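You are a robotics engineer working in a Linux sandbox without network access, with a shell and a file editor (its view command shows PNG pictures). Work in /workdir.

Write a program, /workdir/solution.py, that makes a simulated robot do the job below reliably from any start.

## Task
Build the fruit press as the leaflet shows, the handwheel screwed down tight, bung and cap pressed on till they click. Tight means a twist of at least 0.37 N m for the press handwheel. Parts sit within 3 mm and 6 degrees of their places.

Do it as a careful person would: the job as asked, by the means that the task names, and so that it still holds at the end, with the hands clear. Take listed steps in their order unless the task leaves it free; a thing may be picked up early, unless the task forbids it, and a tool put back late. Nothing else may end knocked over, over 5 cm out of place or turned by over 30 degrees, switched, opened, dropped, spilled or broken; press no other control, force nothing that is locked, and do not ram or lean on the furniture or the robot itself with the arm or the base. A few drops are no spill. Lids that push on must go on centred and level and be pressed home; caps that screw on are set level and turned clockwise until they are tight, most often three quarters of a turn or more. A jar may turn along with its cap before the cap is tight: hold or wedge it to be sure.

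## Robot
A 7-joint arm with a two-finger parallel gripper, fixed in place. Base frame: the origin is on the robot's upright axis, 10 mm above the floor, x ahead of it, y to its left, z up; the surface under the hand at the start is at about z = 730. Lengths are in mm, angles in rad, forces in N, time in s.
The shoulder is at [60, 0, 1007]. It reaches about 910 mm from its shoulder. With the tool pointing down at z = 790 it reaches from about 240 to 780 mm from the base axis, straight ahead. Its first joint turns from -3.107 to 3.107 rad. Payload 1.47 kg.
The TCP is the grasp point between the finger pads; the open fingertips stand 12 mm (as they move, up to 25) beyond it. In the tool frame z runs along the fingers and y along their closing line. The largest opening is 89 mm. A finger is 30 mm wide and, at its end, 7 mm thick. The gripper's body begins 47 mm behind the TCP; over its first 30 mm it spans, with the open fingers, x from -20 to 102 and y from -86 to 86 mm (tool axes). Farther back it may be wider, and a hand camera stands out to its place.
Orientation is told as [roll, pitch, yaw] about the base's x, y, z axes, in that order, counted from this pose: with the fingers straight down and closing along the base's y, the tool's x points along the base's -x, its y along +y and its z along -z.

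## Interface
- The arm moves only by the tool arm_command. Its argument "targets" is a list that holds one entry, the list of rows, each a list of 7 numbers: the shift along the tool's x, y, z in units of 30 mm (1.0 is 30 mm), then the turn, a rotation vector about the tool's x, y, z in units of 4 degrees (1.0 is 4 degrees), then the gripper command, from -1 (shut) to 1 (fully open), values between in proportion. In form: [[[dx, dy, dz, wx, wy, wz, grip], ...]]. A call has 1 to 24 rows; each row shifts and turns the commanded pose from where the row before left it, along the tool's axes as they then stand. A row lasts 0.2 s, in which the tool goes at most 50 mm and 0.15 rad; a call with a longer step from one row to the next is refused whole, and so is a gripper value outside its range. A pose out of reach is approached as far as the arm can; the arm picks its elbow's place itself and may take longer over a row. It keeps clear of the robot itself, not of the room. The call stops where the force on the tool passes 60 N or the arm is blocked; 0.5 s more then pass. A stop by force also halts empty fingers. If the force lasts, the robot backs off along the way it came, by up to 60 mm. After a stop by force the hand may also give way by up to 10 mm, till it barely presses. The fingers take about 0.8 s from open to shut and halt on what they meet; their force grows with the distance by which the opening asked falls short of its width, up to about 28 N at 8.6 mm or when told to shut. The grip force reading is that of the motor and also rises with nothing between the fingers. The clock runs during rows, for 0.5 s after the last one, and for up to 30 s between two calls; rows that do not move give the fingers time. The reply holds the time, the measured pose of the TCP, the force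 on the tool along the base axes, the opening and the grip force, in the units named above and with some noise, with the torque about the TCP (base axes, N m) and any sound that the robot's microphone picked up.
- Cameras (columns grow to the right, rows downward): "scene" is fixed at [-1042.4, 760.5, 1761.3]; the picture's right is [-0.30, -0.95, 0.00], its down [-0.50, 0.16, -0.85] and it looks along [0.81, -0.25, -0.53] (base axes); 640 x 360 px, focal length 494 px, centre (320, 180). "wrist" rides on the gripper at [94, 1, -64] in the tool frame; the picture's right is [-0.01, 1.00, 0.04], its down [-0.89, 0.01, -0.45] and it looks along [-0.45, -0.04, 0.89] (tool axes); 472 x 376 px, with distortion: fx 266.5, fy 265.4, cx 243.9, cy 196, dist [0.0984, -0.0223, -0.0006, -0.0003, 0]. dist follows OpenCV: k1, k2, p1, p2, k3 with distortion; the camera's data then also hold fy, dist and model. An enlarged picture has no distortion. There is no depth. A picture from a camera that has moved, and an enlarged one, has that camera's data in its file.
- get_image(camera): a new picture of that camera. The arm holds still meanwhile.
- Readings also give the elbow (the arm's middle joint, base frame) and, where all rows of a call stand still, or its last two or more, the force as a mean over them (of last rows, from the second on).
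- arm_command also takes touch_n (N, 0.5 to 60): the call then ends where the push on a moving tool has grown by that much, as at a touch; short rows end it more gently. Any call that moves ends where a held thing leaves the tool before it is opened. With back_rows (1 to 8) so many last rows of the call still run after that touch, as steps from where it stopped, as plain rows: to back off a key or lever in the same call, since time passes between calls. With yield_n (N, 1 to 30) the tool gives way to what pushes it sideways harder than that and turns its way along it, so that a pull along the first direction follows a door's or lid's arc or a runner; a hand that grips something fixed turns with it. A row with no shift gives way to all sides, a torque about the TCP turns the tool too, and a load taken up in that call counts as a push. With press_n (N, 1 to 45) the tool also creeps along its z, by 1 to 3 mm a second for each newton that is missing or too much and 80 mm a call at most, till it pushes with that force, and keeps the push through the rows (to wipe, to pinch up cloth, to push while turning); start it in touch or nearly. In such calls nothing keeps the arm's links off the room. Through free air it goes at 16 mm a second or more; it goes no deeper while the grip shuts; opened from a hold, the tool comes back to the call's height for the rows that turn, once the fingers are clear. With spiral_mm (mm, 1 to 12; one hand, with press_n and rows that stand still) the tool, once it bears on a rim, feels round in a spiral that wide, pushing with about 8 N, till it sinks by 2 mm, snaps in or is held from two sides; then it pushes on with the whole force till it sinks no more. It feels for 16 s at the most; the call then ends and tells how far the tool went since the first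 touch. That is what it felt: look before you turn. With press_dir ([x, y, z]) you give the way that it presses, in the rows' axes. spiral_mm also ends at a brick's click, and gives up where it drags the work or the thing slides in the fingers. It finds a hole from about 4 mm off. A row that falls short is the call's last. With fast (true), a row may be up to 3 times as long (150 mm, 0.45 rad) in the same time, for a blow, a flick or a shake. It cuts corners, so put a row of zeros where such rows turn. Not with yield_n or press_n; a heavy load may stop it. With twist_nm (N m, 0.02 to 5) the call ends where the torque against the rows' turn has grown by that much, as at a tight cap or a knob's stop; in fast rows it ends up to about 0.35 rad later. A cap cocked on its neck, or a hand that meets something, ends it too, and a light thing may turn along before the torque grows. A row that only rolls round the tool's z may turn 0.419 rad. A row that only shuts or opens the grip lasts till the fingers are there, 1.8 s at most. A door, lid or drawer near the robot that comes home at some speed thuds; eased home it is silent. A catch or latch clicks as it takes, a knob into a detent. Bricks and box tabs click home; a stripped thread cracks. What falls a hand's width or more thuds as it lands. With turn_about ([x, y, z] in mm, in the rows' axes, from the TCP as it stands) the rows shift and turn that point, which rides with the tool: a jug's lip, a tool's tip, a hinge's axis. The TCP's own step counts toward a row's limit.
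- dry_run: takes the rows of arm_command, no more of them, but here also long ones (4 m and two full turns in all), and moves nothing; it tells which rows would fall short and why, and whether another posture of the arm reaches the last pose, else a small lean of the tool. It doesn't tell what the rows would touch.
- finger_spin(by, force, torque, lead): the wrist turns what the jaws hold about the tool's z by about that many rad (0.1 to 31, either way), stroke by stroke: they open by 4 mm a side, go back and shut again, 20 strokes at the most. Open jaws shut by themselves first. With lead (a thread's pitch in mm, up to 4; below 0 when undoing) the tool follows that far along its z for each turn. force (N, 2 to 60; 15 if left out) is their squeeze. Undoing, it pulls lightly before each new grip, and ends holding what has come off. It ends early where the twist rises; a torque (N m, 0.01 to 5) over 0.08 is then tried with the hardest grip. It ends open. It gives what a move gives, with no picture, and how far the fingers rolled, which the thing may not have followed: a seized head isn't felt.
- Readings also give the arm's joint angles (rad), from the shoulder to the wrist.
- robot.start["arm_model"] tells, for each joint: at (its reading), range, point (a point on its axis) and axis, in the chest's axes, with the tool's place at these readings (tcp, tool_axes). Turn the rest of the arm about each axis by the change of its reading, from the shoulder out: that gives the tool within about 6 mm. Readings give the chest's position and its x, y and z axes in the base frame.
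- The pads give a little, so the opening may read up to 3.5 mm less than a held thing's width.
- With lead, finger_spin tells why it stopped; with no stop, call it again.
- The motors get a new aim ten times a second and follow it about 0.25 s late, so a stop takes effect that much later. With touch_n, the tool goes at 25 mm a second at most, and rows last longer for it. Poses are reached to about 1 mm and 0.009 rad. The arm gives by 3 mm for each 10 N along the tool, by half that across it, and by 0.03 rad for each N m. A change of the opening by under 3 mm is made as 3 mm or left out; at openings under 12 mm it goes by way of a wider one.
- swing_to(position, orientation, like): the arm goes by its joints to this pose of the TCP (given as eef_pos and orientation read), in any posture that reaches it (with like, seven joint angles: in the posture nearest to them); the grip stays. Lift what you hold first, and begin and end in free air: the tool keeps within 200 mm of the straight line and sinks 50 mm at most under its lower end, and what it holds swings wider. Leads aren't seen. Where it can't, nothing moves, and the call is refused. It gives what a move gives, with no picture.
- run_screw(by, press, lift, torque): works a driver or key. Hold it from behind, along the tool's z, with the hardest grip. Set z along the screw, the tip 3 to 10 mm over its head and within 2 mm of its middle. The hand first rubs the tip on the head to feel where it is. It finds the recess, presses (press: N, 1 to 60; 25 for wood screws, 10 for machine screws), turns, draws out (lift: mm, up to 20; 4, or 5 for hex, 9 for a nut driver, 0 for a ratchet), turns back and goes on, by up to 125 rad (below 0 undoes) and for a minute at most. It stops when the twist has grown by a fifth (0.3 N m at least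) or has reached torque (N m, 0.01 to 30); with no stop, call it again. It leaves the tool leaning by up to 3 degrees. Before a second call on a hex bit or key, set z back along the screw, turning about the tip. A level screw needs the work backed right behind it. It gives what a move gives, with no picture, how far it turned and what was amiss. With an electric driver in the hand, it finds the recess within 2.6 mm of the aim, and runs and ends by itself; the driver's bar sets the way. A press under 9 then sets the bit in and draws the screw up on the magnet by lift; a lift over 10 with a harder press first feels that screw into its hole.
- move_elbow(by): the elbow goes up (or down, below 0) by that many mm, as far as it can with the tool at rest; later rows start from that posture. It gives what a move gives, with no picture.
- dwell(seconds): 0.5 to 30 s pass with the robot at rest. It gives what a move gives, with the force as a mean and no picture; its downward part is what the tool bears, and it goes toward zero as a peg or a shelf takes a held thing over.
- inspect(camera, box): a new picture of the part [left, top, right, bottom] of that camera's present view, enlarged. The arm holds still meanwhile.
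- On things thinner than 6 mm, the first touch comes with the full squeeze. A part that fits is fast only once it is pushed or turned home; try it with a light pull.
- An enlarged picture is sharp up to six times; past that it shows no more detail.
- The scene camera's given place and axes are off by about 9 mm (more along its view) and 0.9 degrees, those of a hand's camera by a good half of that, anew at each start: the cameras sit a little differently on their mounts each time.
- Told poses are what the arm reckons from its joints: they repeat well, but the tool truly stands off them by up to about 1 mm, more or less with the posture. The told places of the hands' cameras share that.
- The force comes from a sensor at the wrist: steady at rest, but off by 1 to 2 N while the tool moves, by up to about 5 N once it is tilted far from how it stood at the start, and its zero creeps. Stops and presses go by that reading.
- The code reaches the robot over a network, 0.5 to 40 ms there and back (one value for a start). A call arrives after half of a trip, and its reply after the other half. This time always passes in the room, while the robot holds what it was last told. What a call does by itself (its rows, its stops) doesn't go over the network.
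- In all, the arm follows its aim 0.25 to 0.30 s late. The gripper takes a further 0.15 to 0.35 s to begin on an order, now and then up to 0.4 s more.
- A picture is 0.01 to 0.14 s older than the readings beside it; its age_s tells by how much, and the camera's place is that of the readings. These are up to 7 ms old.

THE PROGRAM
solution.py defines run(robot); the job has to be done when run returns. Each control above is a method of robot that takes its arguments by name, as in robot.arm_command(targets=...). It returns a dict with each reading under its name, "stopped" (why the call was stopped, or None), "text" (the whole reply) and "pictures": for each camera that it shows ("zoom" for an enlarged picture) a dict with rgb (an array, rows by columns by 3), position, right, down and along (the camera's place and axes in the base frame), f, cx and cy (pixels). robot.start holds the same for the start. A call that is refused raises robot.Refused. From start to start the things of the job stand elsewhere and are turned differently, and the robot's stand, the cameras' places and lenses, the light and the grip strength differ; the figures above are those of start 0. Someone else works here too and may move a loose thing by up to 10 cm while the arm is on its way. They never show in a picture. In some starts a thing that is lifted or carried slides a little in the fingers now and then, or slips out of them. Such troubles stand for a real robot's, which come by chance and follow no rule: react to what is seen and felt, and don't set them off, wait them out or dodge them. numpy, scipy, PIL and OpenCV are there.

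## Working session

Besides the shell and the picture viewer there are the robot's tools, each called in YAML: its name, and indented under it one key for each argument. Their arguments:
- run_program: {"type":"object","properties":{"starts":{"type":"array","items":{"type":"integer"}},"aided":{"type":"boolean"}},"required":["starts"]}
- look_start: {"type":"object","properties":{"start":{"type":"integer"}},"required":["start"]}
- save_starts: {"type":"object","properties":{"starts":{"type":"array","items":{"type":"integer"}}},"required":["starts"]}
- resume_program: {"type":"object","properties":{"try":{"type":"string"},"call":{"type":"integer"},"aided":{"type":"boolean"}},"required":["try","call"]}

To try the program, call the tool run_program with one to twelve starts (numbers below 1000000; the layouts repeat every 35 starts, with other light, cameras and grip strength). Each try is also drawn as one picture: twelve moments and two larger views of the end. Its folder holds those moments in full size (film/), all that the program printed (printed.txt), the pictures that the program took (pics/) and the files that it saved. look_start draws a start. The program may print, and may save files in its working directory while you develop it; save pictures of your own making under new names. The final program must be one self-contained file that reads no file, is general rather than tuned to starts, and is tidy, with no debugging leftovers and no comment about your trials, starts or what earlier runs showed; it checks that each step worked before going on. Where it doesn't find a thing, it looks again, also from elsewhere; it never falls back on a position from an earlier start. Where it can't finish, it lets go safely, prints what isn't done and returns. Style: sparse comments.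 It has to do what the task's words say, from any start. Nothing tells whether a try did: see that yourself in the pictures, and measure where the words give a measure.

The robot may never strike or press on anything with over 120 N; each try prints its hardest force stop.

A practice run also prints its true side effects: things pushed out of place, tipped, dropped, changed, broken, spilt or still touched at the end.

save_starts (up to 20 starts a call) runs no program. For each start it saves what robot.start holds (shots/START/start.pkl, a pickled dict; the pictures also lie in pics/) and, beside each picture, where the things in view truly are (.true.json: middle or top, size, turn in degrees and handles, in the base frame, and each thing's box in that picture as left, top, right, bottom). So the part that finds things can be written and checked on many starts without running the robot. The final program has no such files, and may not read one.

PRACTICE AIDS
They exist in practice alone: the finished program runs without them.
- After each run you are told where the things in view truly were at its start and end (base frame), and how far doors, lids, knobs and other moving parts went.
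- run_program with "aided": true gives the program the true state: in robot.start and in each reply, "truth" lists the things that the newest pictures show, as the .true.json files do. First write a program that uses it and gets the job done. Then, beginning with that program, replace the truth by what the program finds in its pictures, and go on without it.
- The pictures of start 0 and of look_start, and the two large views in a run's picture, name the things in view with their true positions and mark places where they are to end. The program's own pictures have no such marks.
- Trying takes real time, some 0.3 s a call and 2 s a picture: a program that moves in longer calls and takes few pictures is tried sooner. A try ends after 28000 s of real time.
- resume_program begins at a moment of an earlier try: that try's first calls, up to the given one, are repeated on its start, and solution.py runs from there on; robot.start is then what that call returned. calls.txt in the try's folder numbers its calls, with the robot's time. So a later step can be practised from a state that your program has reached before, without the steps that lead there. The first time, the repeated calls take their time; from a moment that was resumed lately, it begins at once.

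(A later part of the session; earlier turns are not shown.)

```bash
cd /workdir; ls runs | tail -8; grep -h "DROP\|RECOVERED\|FAILED\|look_for" runs/052_start*/printed.txt | cut -c1-200 | head -80; wc -l dev/src/*.py
```

```text
051_start11
051_start12
051_start14
051_start3
052_start19
052_start20
052_start21
052_start22
DROP bung 9
   look_for bung 0.50 [492.7 248.6 791. ] [10.7 -8.1 32.9] tilt 0 low 33.5
RECOVERED bung
DROP stave 10
   look_for stave 0.58 [312.9 322.8 742. ] [-99.6 -17.2 -16.1] tilt 90 low -1.5
   look_for stave 0.59 [312.7 322.8 741.7] [ -0.9  -0.6 -16.4] tilt 90 low -1.8
   look_for stave 0.49 [419.1 521.3 784.3] [-0.2  0.4 26.2] tilt 1 low 0.6
RECOVERED stave
DROP stave 9
   look_for stave 0.67 [414.6 387.6 787. ] [-27.4   8.4  28.9] tilt 90 low 34.7
   look_for stave 0.63 [419.5 522.9 752.7] [ 0.2  2.  -5.4] tilt 90 low 0.1
   look_for stave 0.51 [418.9 519.9 784. ] [-0.3 -0.9 25.9] tilt 0 low 0.3
RECOVERED stave
DROP stave 2
   look_for stave 0.66 [266.6 429.1 763. ] [ -0.4 -15.8   4.9] tilt 90 low 19.7
   look_for stave 0.46 [418.6 522.  783.4] [-0.7  1.1 25.2] tilt 179 low -0.4
RECOVERED stave
DROP handwheel 15
   look_for handwheel 0.48 [589.6 252.6 747. ] [ 27.5 -17.6 -11.1] tilt 180 low -0.4
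RECOVERED handwheel
DROP cap 3
   look_for cap 0.55 [528.4 501.3 747.3] [ -2.5  39.6 -10.8] tilt 1 low -1.3
RECOVERED cap
DROP drain grid 14
   look_for drain grid 0.53 [486.  344.2 756.6] [  8.7  -8.  -11.8] tilt 1 low 0.2
   look_for thrust ring 0.57 [471.4 299.2 753.9] [  5.5   7.1 -14.5] tilt 8 low -0.4
RECOVERED drain grid
DROP stave 7
   look_for stave 0.59 [245.9 538.2 753.3] [-95.8 -22.7 -15.1] tilt 90 low 0.1
   look_for stave 0.46 [576.  167.9 790.2] [-3.4  1.9 21.9] tilt 4 low -0.7
RECOVERED stave
DROP stave 8
   look_for stave 0.61 [391.4 652.4 752.8] [ 62.3  38.8 -15.5] tilt 90 low -0.3
   look_for stave 0.50 [578.8 166.8 791.3] [-0.6  0.8 23. ] tilt 0 low 0.6
RECOVERED stave
DROP stave 4
   look_for stave 0.60 [288.6 568.2 764.1] [ -1.6 -40.7  -4.3] tilt 106 low -0.2
   look_for stave 0.66 [579.2 167.4 753.1] [ -0.2   1.3 -15.2] tilt 90 low 0.2
   look_for stave 0.49 [579.7 166.7 790.4] [ 0.3  0.6 22. ] tilt 180 low -0.4
RECOVERED stave
DROP pressing plate 12
   look_for pressing plate 0.60 [496.1 394.4 777.3] [ 15.2 -17.4   8.9] tilt 0 low 0.4
RECOVERED pressing plate
DROP cap 3
   look_for cap 0.42 [275.3 423.8 758.1] [ 19.6  65.6 -10.2] tilt 92 low -0.4
   look_for cap 0.52 [559.6 240.5 756.8] [  0.2  -0.6 -11.6] tilt 4 low -1.8
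RECOVERED cap
   look_for handwheel 0.47 [ 577.5 -258.6  746.5] [  0.8   0.1 -13.4] tilt 1 low -2.3
   look_for bung 0.47 [487.5 -17.3 747.4] [  0.8   0.4 -12.5] tilt 89 low -2.3
DROP stave 12
   look_for stave 0.60 [451.2 173.1 798.6] [-78.2   5.5  38.7] tilt 86 low 42.9
   look_for stave 0.57 [563.7 349.5 751.3] [ 0.1  1.3 -8.6] tilt 90 low -1.7
   look_for stave 0.55 [563.  348.9 780.2] [-0.5  0.6 20.3] tilt 0 low -1.6
RECOVERED stave
DROP stave 4
   look_for stave 0.50 [552.6 365.1 742.1] [ 50.3  59.3 -17.8] tilt 89 low -3.1
   look_for stave 0.51 [564.  348.2 780.4] [ 0.4 -0.  20.5] tilt 0 low -1.4
RECOVERED stave
DROP stave 12
   look_for stave 0.61 [534.  327.4 741.9] [ -0.3  91.2 -18. ] tilt 89 low -2.9
   look_for stave 0.47 [562.4 347.5 780.3] [-1.2 -0.8 20.4] tilt 180 low -1.5
RECOVERED stave
DROP handwheel 3
   look_for handwheel 0.46 [ 585.5 -234.1  746.4] [-11.2 -60.2 -13.5] tilt 1 low -2.3
RECOVERED handwheel
DROP cap 6
   look_for cap 0.43 [ 533.2 -197.7  746.8] [-17.3 -31.1 -13. ] tilt 94 low -3.2
   look_for cap 0.38 [ 633.3 -182.2  747.7] [ -0.3  -0.5 -12.1] tilt 94 low -2.4
   look_for cap 0.44 [ 644.6 -173.5  747.1] [ 11.4   8.4 -12.7] tilt 92 low -2.9
   look_for cap 0.42 [ 633.6 -181.8  746.3] [ -0.   -0.1 -13.5] tilt 95 low -4.1
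   look_for cap 0.36 [ 655.2 -171.5  748.9] [ 21.5  10.4 -11. ] tilt 89 low -1.3
   look_for cap 0.45 [ 632.9 -181.8  746.8] [ -0.6  -0.1 -13.1] tilt 93 low -3.5
   look_for cap 0.40 [ 656.6 -195.7  747.3] [ 23.1 -14.3 -12.6] tilt 94 low -3.1
   look_for cap 0.46 [ 635.2 -179.8  747.2] [  1.6   2.  -12.7] tilt 94 low -3.2
   look_for cap 0.50 [ 633.9 -181.3  746.7] [  0.4   0.5 -13.2] tilt 3 low -3.2
RECOVERED cap
DROP stave 2
   look_for stave 0.56 [496.1 331.6 761.9] [-44.4 -27.4  -0.4] tilt 101 low 5.7
   look_for stave 0.60 [604.6 323.6 746.7] [  0.3   0.2 -15.6] tilt 90 low -0.5
   look_for stave 0.49 [603.6 322.7 787. ] [-0.6 -0.7 24.7] tilt 0 low 0.2
   165 dev/src/a_geom.py
   122 dev/src/b_arm.py
   163 dev/src/c_view.py
   211 dev/src/d_solids.py
   135 dev/src/e_find.py
   101 dev/src/ef_clues.py
   143 dev/src/f_bench.py
   145 dev/src/g_mover.py
   379 dev/src/h_handler.py
   406 dev/src/i_steps.py
    16 dev/src/z_dbg.py
  1986 total
```

```bash
cd /workdir; cat dev/e18.py; cat dev/lg.sh
```

```text
def run(robot):
    b = Builder(robot); arm = b.arm
    b.take_stock(); B = b.bench
    rnd = np.random.default_rng(int(abs(B.base.pose.p[0]) * 1000))
    S = list(b.steps()); line_up = b.line_up; todo = [0]
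    def lu(goal, gap):
        if not todo[0]: return line_up(goal, gap)
        todo[0] = 0
        poses = b.route(goal @ b.hold.inv() + gap * UP, [arm.width])
        b.rise(poses[0].p[2] - arm.aim.p[2])
        rows = arm.rows(poses[1:], 34, 0.14)
        n = int(rnd.uniform(0.05, 1 if b.held.kind == "stave" else 0.8) * len(rows)) + 1
        rows = rows[:n]; arm.grip = min(1, (arm.width + 12) / 44.5 - 1)
        for r in rows[-3:]: r[6] = arm.grip
        print("DROP", b.held.kind, n)
        arm.send(rows); arm.resync()
        raise Dropped("practice drop")
    b.line_up = lu
    def aside(thing, seat):
        top = b.seat(SPINDLE_TOP); goal = b.fetch(thing, turned(top, 24))
        if todo[0]: lu(goal, 14)
        b.put_aside()
    k = rnd.integers(0, 4)
    plan = [(S[0], 1)] * int(rnd.random() < .5) + [(S[1], rnd.random() < .3)] + [(s, i >= k) for i, s in enumerate(S[2:5 + k])]
    plan += [((*S[i][:2], aside), 1) for i in rnd.permutation([12, 13, 13, 14, 16, 17])[:1]] + [(S[18], 1)]
    for i, (s, d) in enumerate(plan):
        todo[0] = d; print(s[0].kind.split()[-1], arm.reply["t"]); save_state(b, "s%02d.pkl" % i)
        try:
            b.fit_part(*s)
            if d: print("RECOVERED", s[0].kind)
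        except Trouble as t:
            print("FAILED", s[0].kind, t)
            if b.held: arm.jaws(60); b.held = None
            b.go_neutral()
    print(" " * 2900)
#!/bin/bash
# brief log: steps, troubles
for r in "$@"; do python3 /workdir/dev/lg.py $r; done
```

```bash
cd /workdir; tail -60 runs/052_start22/printed.txt | cut -c1-180 | grep -v '^ *$'; grep -h ": " runs/052_start{19,20,21}/printed.txt | cut -c1-160 | sort | uniq -c | sort -rn | head -30
```

```text
ft_force: [-1.2, 0.4, -0.2]
moment: [-0.06, -0.19, 0.05]
width: 21.1
grasp_force: 27.9
joint angles: [2.686, -0.812, -1.922, 1.145, 2.175, -1.646, -3.056]
elbow: [284.1, -54.9, 1196.1]
out of reach, approached as far as the arm can: row 1 (row 1: joint 6, 7 at its end (1 is at the shoulder); short by 6.0 mm and 0.105 rad)
   untwist [2.686, -0.812, -1.922, 1.145, 2.175, -1.646, -3.056]
   follow stopped: t: 1173.6
eef_pos: [557.2, -2.5, 1031.4]
orientation: [0.206, -0.004, -2.681]
ft_force: [-0.9, 0.5, -0.4]
moment: [-0.06, -0.15, 0.04]
width: 21.1
grasp_force: 28.3
joint angles: [2.697, -0.824, -1.925, 1.122, 2.175, -1.66, -3.053]
elbow: [285.8, -52.9, 1192.9]
out of reach, approached as far as the arm can: row 1 (row 1: joint 6, 7 at its end (1 is at the shoulder); short by 6.0 mm and 0.105 rad)
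cap: out of reach
   untwist [2.697, -0.824, -1.925, 1.122, 2.175, -1.66, -3.053]
   follow stopped: t: 1176.5
eef_pos: [556.5, -2.4, 1029.8]
orientation: [0.201, -0.009, -2.69]
ft_force: [-0.7, 0.5, -0.4]
moment: [-0.06, -0.12, 0.03]
width: 21.1
grasp_force: 27.3
joint angles: [2.71, -0.812, -1.967, 1.112, 2.208, -1.651, -3.063]
elbow: [285.9, -49.9, 1194.0]
out of reach, approached as far as the arm can: row 1 (row 1: joint 6, 7 at its end (1 is at the shoulder); short by 6.0 mm and 0.105 rad)
   untwist [2.71, -0.812, -1.967, 1.112, 2.208, -1.651, -3.063]
   follow stopped: t: 1178.6
eef_pos: [555.7, -2.2, 1032.1]
orientation: [0.2, -0.009, -2.698]
ft_force: [-1.2, 0.5, -0.5]
moment: [-0.08, -0.18, 0.04]
width: 21.1
grasp_force: 28.1
joint angles: [2.712, -0.81, -1.963, 1.108, 2.208, -1.658, -3.054]
elbow: [286.0, -50.0, 1193.9]
out of reach, approached as far as the arm can: row 1 (row 1: joint 6, 7 at its end (1 is at the shoulder); short by 6.0 mm and 0.105 rad)
j
   untwist [2.712, -0.81, -1.963, 1.108, 2.208, -1.658, -3.054]
   follow stopped: t: 1179.5
eef_pos: [555.4, -2.2, 1031.4]
orientation: [0.194, -0.016, -2.707]
ft_force: [-0.9, 0.4, -0.4]
moment: [-0.05, -0.15, 0.04]
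width: 21.1
grasp_force: 27.9
joint angles: [2.721, -0.82, -1.967, 1.093, 2.208, -1.67, -3.053]
elbow: [287.9, -49.1, 1192.0]
out of reach, approached as far as the arm can: row 1 (row 1: joint 6, 7 at its end (1 is at the shoulder); short by 6.0 mm and 0.105 rad)
cap: out of reach
FAILED cap out of reach
   heard thud, thud 1180.9
   untwist [2.719, -0.82, -1.967, 1.093, 2.208, -1.669, -3.053]
      9 stave: practice drop
      3 cap: the fingers did not close on the cap
      3 cap: practice drop
      2 handwheel: practice drop
      1 stave: the fingers met something beside the stave
      1 pressing plate: practice drop
      1 drain grid: practice drop
      1 bung: practice drop
```

```bash
cd /workdir/dev/src; cat a_geom.py b_arm.py c_view.py
```

```text
"""Builds the fruit press: bung, grid, staves, hoop, plate, blocks, thrust ring, handwheel, cap.

Lengths are in mm, angles in rad. The hand camera is calibrated on the table's grain, every
part is found by fitting its outline, and moves are checked against a model of the table top.
"""
import collections
import contextlib
import functools
import itertools

import cv2
import numpy as np
from scipy.ndimage import maximum_filter1d
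from scipy.optimize import least_squares
from scipy.spatial.transform import Rotation

UP = np.array([0.0, 0.0, 1.0])
SHOULDER = np.array([60.0, 0.0, 1007.0])
JOINT_STIFFNESS = np.array([1.5e6, 1.0e6, 0.8e6])
FINGERS_DOWN = np.diag([-1.0, 1.0, -1.0])
DEG = np.pi / 180
CORNERS = np.array(list(itertools.product((-1, 1), repeat=3)))
np.set_printoptions(suppress=True, linewidth=170, precision=1)  #dbg


class Trouble(Exception):
    """A step did not work."""


class Dropped(Trouble):
    """The held part left the fingers."""


class OutOfReach(Trouble):
    """The arm could not get there."""


class Missing(Trouble):
    """A part is not where it was."""


class Lost(Trouble):
    """A part is nowhere to be seen."""


class BaseMoved(Trouble):
    """The base is not where it was."""


def unit(v):
    return v / np.maximum(np.linalg.norm(v, axis=-1, keepdims=True), 1e-9)


def wrap(angle):
    return (angle + np.pi) % (2 * np.pi) - np.pi


def heading(angle):
    return np.stack([np.cos(angle), np.sin(angle), np.zeros_like(angle, float)], -1)


def turn(vector):
    return cv2.Rodrigues(np.array(vector, float))[0]


def turn_vector(matrix):
    return Rotation.from_matrix(matrix).as_rotvec()


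def yawed(angle):
    return turn([0, 0, angle])


def swing(a, b):
    """The shortest rotation vector that takes direction a to direction b."""
    axis = np.cross(a, b)
    return unit(axis) * np.arctan2(np.linalg.norm(axis), a @ b)


def azimuth(p):
    return np.arctan2(p[1] - SHOULDER[1], p[0] - SHOULDER[0])


def apart(a, b):
    return np.linalg.norm((a - b)[..., :2], axis=-1)


def polar(angle, radius, z):
    return SHOULDER * [1, 1, 0] + radius * heading(angle) + z * UP


class Pose:
    def __init__(self, p=(0, 0, 0), R=np.eye(3)):
        self.p, self.R = np.array(p, float), R

    def __matmul__(self, other):
        if isinstance(other, Pose):
            return Pose(self @ other.p, self.R @ other.R)
        return np.asarray(other) @ self.R.T + self.p

    def __add__(self, shift):
        return Pose(self.p + shift, self.R)

    def inv(self):
        return Pose(-self.R.T @ self.p, self.R.T)

    @property
    def yaw(self):
        return np.arctan2(self.R[1, 0], self.R[0, 0])

    @property
    def tilt(self):
        return np.arccos(np.clip(self.R[2, 2], -1, 1))


def hand_axes(yaw, lean=0.0):
    """Tool axes with the camera toward yaw; a positive lean raises the camera."""
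    return yawed(yaw + np.pi) @ turn([0, lean, 0]) @ FINGERS_DOWN


def to_arm_coordinates(pose):
    """Azimuth, radius, height, roll and tilt, in which straight paths avoid the wrist's stop."""
    angle, tilt = azimuth(pose.p), swing(-UP, pose.R[:, 2])
    roll = wrap(Pose(R=turn(-tilt) @ pose.R).yaw - angle)
    return np.r_[angle, apart(pose.p, SHOULDER), pose.p[2], roll, (yawed(-angle) @ tilt)[:2]]


def from_arm_coordinates(c):
    return Pose(polar(*c[:3]), turn(yawed(c[0]) @ [c[4], c[5], 0]) @ hand_axes(c[0] + c[3]))


def wrist_centre(pose):
    flange = pose.p - 247 * pose.R[:, 2]
    across = heading(azimuth(flange) + np.pi / 2)
    return flange - 76 * unit(np.cross(pose.R[:, 2], across))


def stretch(pose):
    return np.linalg.norm(wrist_centre(pose) - SHOULDER)


def in_reach(pose):
    return 200 < stretch(pose) < 640 and apart(wrist_centre(pose), SHOULDER) > 180 and abs(to_arm_coordinates(pose)[3]) < 2.55


def within_reach(c):
    """The pose at these arm coordinates, moved in or out as far as the arm needs."""
    for _ in range(60):
        pose = from_arm_coordinates(c)
        far, near = stretch(pose) > 642, apart(wrist_centre(pose), SHOULDER) < 180
        if not far and not near:
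            break
        c[1] += -5 if far else 5
    return pose


def upright_posture(pose):
    """Rough joint angles that reach the pose with the elbow straight up."""
    upper, fore, upper_bend, fore_bend = 297.7, 351.2, 0.177, 0.2225
    wrist, c = wrist_centre(pose) - SHOULDER, to_arm_coordinates(pose)
    span = min(np.linalg.norm(wrist), upper + fore - 1)
    shoulder = (np.arctan2(np.hypot(*wrist[:2]), wrist[2]) - upper_bend
                - np.arccos((upper ** 2 + span ** 2 - fore ** 2) / (2 * upper * span)))
    elbow = np.arccos((span ** 2 - upper ** 2 - fore ** 2) / (2 * upper * fore)) + upper_bend + fore_bend
    return np.array([np.arctan2(wrist[1], wrist[0]), shoulder, 0, elbow, 0, np.pi - shoulder - elbow + c[5], -c[3]])
class Arm:
    """Turns poses into rows, and keeps an estimate of the pose that the arm was last told."""

    def __init__(self, robot):
        self.robot = robot
        self.grip = 1.0
        self.heard = ""
        self.read(robot.start)
        self.resync()

    def read(self, reply):
        self.reply = reply
        axes = Rotation.from_euler("xyz", reply["orientation"]).as_matrix() @ FINGERS_DOWN
        self.pose = Pose(reply["eef_pos"], axes)
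        self.width, self.twist = reply["width"], reply["moment"][2]
        self.force = np.array(reply.get("mean force", reply["ft_force"]))
        self.heard += reply.get("heard") or ""
        if reply.get("stopped") and "as was asked" not in reply["stopped"]: print("   STOPPED", reply["t"], reply["stopped"][:90], self.pose.p, [f.name for f in traceback.extract_stack()[-6:-1]])  #dbg
        if reply.get("heard"): print("   heard", reply["heard"], reply["t"])  #dbg
        return reply

    def resync(self):
        self.aim, self.shift_doubt, self.turn_doubt = self.pose, 1.0, 1.0

    def rows(self, poses, step, angle):
        rows, at = [], self.aim
        for pose in poses:
            shift, spin = pose.p - at.p, turn_vector(at.R.T @ pose.R)
            n = int(max(np.linalg.norm(shift) / step, np.linalg.norm(spin) / angle)) + 1
            for k in range(n):
                along = (at.R @ turn(spin * k / n)).T @ shift / n
                rows.append(np.r_[along / 30, spin / n / (4 * DEG), self.grip].tolist())
            at = pose
        return rows

    def can_follow(self, poses):
        picks = np.unique(np.linspace(0, len(poses) - 1, 24).round().astype(int))
        try:
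            reply = self.robot.dry_run(targets=[self.rows([poses[k] for k in picks], 4000, 7)])
        except self.robot.Refused:
            return False
        text = reply["text"]
        if "would fall short" in text: print("   dry", text[text.find("("):][:130])  #dbg
        return "would fall short" not in text or ("joint 1 at" in text and "another posture" in text)

    def send(self, rows, **options):
        """Runs rows and returns why they stopped, if they did."""
        for k in range(0, len(rows), 24):
            reply = self.read(self.robot.arm_command(targets=[rows[k:k + 24]], **options))
            why = reply["stopped"]
            if why and "left the tool" in why:
                self.resync()
                raise Dropped("it slipped out of the fingers")
            if why or "out of reach" in reply["text"]:
                return why or "out of reach"
        return None

    def follow(self, poses, step=30.0):
        """Moves through free air."""
        way = np.linalg.norm(poses[-1].p - self.aim.p)
        why = self.send(self.rows(poses, step, 0.14))
        if why:
            self.resync()
            print("   follow stopped:", self.reply["text"][:400])  #dbg
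            raise (Trouble if "force" in why else OutOfReach)(why)
        goal = poses[-1]
        self.shift_doubt += self.turn_doubt * (way / 150) ** 2 + 0.02
        self.turn_doubt += 0.01
        self.shift_doubt += 10 * (np.linalg.norm(self.pose.p - goal.p) > 2.5)
        self.turn_doubt += 10 * (np.linalg.norm(turn_vector(self.pose.R @ goal.R.T)) > 0.02)
        self.shift_doubt /= 1 + self.shift_doubt
        self.turn_doubt /= 1 + self.turn_doubt
        self.aim = Pose(goal.p + self.shift_doubt * (self.pose.p - goal.p),
                        turn(self.turn_doubt * turn_vector(self.pose.R @ goal.R.T)) @ goal.R)

    def straighten(self):
        """Brings the elbow upright while the tool stays put."""
        angles = Rotation.from_matrix(self.aim.R @ FINGERS_DOWN).as_euler("xyz")
        try:
            self.read(self.robot.swing_to(position=self.aim.p.tolist(), orientation=angles.tolist(),
                                          like=upright_posture(self.aim).tolist()))
        except self.robot.Refused:
            return
        self.resync()

    def lift_elbow(self):
        with contextlib.suppress(self.robot.Refused):
            self.read(self.robot.move_elbow(by=200))

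    def feel(self, shift, force, step=4.9):
        """Moves straight until the push grows by force; tells whether it touched."""
        start, way = self.aim, unit(shift)
        why = self.send(self.rows([start + shift], step, 1), touch_n=force)
        self.aim = start + (way * ((self.pose.p - start.p) @ way) if why else shift)
        if why and "as much as was asked" not in why:
            self.resync()
            raise Trouble(why)
        return bool(why)

    def press(self, force, rows=4, roll=0.0):
        """Pushes straight down with that force, aiming inward by as much as the joints give outward."""
        across = heading(azimuth(self.pose.p) + np.pi / 2)
        levers = np.cross(across, self.pose.p - [SHOULDER, self.reply["elbow"], wrist_centre(self.pose)])
        way = -unit(levers.T @ (levers[:, 2] / JOINT_STIFFNESS) + 0.3 * UP)
        self.send([[0, 0, 0, 0, 0, float(roll / rows / (4 * DEG)), self.grip]] * rows,
                  press_n=float(np.clip(-way[2] * force, 1, 45)), press_dir=(way @ self.aim.R).tolist())
        self.resync_loaded()

    def resync_loaded(self):
        self.resync()
        self.aim, self.shift_doubt = self.pose + -self.force * [0.25, 0.25, 0.45], 10.0

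    def ease(self):
        """Takes a push back."""
        for _ in range(4):
            self.press(1)
            if self.force[2] < 5:
                break

    def jaws(self, opening):
        self.grip = float(np.clip(opening / 44.5 - 1, -1, 1))
        self.read(self.robot.arm_command(targets=[[[0] * 6 + [self.grip]]]))
TONE_STEPS = 10000


def camera_pose(picture):
    u, _, v = np.linalg.svd(np.array([picture["right"], picture["down"], picture["along"]]).T)
    return Pose(picture["position"], u @ v)


class View:
    """An undistorted picture with its camera."""

    def __init__(self, picture, correction):
        self.rgb = picture["rgb"]  #dbg
        self.f, self.centre = picture["f"], np.array([picture["cx"], picture["cy"]]) - 0.5
        self.told = camera_pose(picture)
        self.camera = self.told @ correction
        self.packed = np.uint16(TONE_STEPS * np.log(blur(np.float32(picture["rgb"]), 0.8) + 20))
        self.clear = np.zeros(self.packed.shape[:2], np.uint8)
        self.clear[2:-2, 2:-2] = 1

    def project(self, points):
        c = (points - self.camera.p) @ self.camera.R
        return c[..., :2] / np.maximum(c[..., 2:], 1.0) * self.f + self.centre

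    def at_pixels(self, uv):
        """Log colours at a 2-D array of pixels, and where these are usable."""
        uv = uv.astype(np.float32)
        return (np.float32(cv2.remap(self.packed, uv, None, cv2.INTER_LINEAR, borderMode=cv2.BORDER_REPLICATE)) / TONE_STEPS,
                cv2.remap(self.clear, uv, None, cv2.INTER_NEAREST) > 0)

    def sample(self, points):
        return self.at_pixels(self.project(points))

    def hide(self, corners):
        outline = cv2.convexHull(self.project(corners).clip(-2e4, 2e4).astype(np.int32))
        cv2.fillConvexPoly(self.clear, outline, 0)


class HandCamera:
    def __init__(self, arm):
        self.arm = arm
        self.lens = arm.robot.start["pictures"]["wrist"]
        self.told_mount = arm.pose.inv() @ camera_pose(self.lens)
        self.correction = Pose()

    @property
    def mount(self):
        return self.told_mount @ self.correction

    def standpoint(self, target, distance, roll, slant=0.0):
        """The tool pose that shows target clear of the fingers, slant away from straight down."""
        axes = hand_axes(azimuth(target) + roll, 0.3 + slant)
        ray = np.array([-np.sin(0.3), 0, np.cos(0.3)])
        return Pose(target - axes @ (self.mount.p + distance * ray), axes)

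    def take(self, box=(0, 0, 1, 1)):
        height, width = self.lens["rgb"].shape[:2]
        box = (np.clip(box, 0, 1) * [width, height, width, height]).round().astype(int).tolist()
        picture = self.arm.robot.inspect(camera="wrist", box=box)["pictures"]["zoom"]
        view = View(picture, self.correction)
        view.tool = view.told @ self.told_mount.inv()
        for solid in finger_solids(self.arm.width):
            view.hide(view.tool @ solid.corners(1.0 if self.correction.p.any() else 7.0))
        return view

    def zoom(self, target, radius):
        c = (self.arm.pose @ self.mount).inv() @ target
        size = np.array(self.lens["rgb"].shape[1::-1])
        depth = max(c[2], 30.0)
        half = max(self.lens["f"] * radius * np.linalg.norm(c) / depth ** 2, 31)
        middle = c[:2] / depth * self.lens["f"] + [self.lens["cx"], self.lens["cy"]]
        middle = np.clip(middle, 20, size - 20)
        return self.take(np.r_[(middle - half) / size, (middle + half) / size])


def level_grid(low, high, pitch, z):
    x, y = np.meshgrid(np.arange(low[0], high[0], pitch), np.arange(low[1], high[1], pitch))
    return np.dstack([x, y, np.full_like(x, z)])


def blur(image, sigma):
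    return cv2.GaussianBlur(image, (0, 0), sigma)


def grain_matches(views, centre, z, search):
    """Pairs of camera rays that show the same patch of the table."""
    pitch, half = 1.3, 12
    reach = half + search
    grid = level_grid(centre - 340, centre + 340, pitch, z)
    grains = []
    for view in views:
        tone, usable = view.sample(grid)
        band = blur(tone.mean(2), 0.6) - blur(tone.mean(2), 3)
        usable = cv2.erode(usable.astype(np.uint8), np.ones((2 * half + 3,) * 2, np.uint8))
        usable = np.pad(usable[reach:-reach, reach:-reach], reach)
        grains.append((band / np.sqrt(blur(band * band, 4) + 1e-4), usable))
    matches = []
    for i, (a, usable) in enumerate(grains):
        spots = cv2.goodFeaturesToTrack(a, 90, 0.05, 18, mask=usable, blockSize=15)
        for x, y in [] if spots is None else spots[:, 0].astype(int):
            patch = a[y - half:y + half + 1, x - half:x + half + 1]
            for j, (b, seen) in enumerate(grains):
                if i == j or not seen[y, x]:
                    continue
                window = b[y - reach:y + reach + 1, x - reach:x + reach + 1]
                score = cv2.matchTemplate(window, patch, cv2.TM_CCOEFF_NORMED)
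                _, best, _, (u, v) = cv2.minMaxLoc(score)
                if best < 0.65 or min(u, v) == 0 or max(u, v) == 2 * search:
                    continue
                before, after = score[[v, v - 1], [u - 1, u]], score[[v, v + 1], [u + 1, u]]
                peak = [u, v] + (after - before) / (4 * best - 2 * (after + before) + 1e-9)
                other = grid[y, x] + pitch * np.r_[peak - search, 0]
                matches.append([i, j, *(views[i].camera.inv() @ grid[y, x]), *(views[j].camera.inv() @ other)])
    return np.array(matches)


def calibrate(views, centre, z):
    """The camera's true seat on the hand and the table's height, from overlapping views."""
    told_p, told_R = np.array([v.told.p for v in views]), np.array([v.told.R for v in views])
    x = guess = np.r_[np.zeros(6), z]
    spread = np.array([5, 5, 5, 0.01, 0.01, 0.01, 20])

    def gaps(x):
        places, axes = told_p + told_R @ x[:3], told_R @ turn(x[3:6])
        hits, heights = [], 0
        for side in (0, 1):
            k = matches[:, side].astype(int)
            rays = np.einsum("nij,nj->ni", axes[k], matches[:, 2 + 3 * side:5 + 3 * side])
            hits.append(places[k, :2] + rays[:, :2] * (x[6] - places[k, 2:]) / rays[:, 2:])
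            heights = heights + places[k, 2:] - x[6]
        return np.r_[((hits[0] - hits[1]) * 800 / heights).ravel(), (x - guess) / spread]

    for search, tolerances in ((22, (6, 1.5)), (6, (0.8,)), (3, (0.4,))):
        matches = grain_matches(views, centre, x[6], search)
        if len(matches) < 60:
            raise Trouble("the table shows too little to calibrate the camera")
        for tolerance in tolerances:
            x = least_squares(gaps, x, loss="cauchy", f_scale=tolerance, x_scale=spread).x
        correction = Pose(x[:3], turn(x[3:6]))
        for view in views:
            view.camera = view.told @ correction
    print("cal", len(matches), x * [1, 1, 1, 1e3, 1e3, 1e3, 1], round(np.median(abs(gaps(x))), 2))  #dbg
    return correction, x[6]


def redness(tone):
    return tone[..., 0] - tone[..., 1]


def reddest_disc(views, z):
    """Roughly where the press's tray is."""
    grid = level_grid([-300, -950], [1000, 950], 5.0, z)
    total, count = 0, 1e-3
    for view in views:
        tone, usable = view.sample(grid)
        if usable.any():
            red = redness(tone) - np.median(redness(tone)[usable])
            total, count = total + usable * red.clip(0, 0.7), count + usable
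    disc = cv2.getStructuringElement(cv2.MORPH_ELLIPSE, (43, 43)).astype(float)
    score = cv2.filter2D(total / count, -1, disc / disc.sum())
    score[abs(apart(grid, SHOULDER) - 550) > 300] = 0
    x, y = cv2.minMaxLoc(score)[3]
    return grid[y, x]
```

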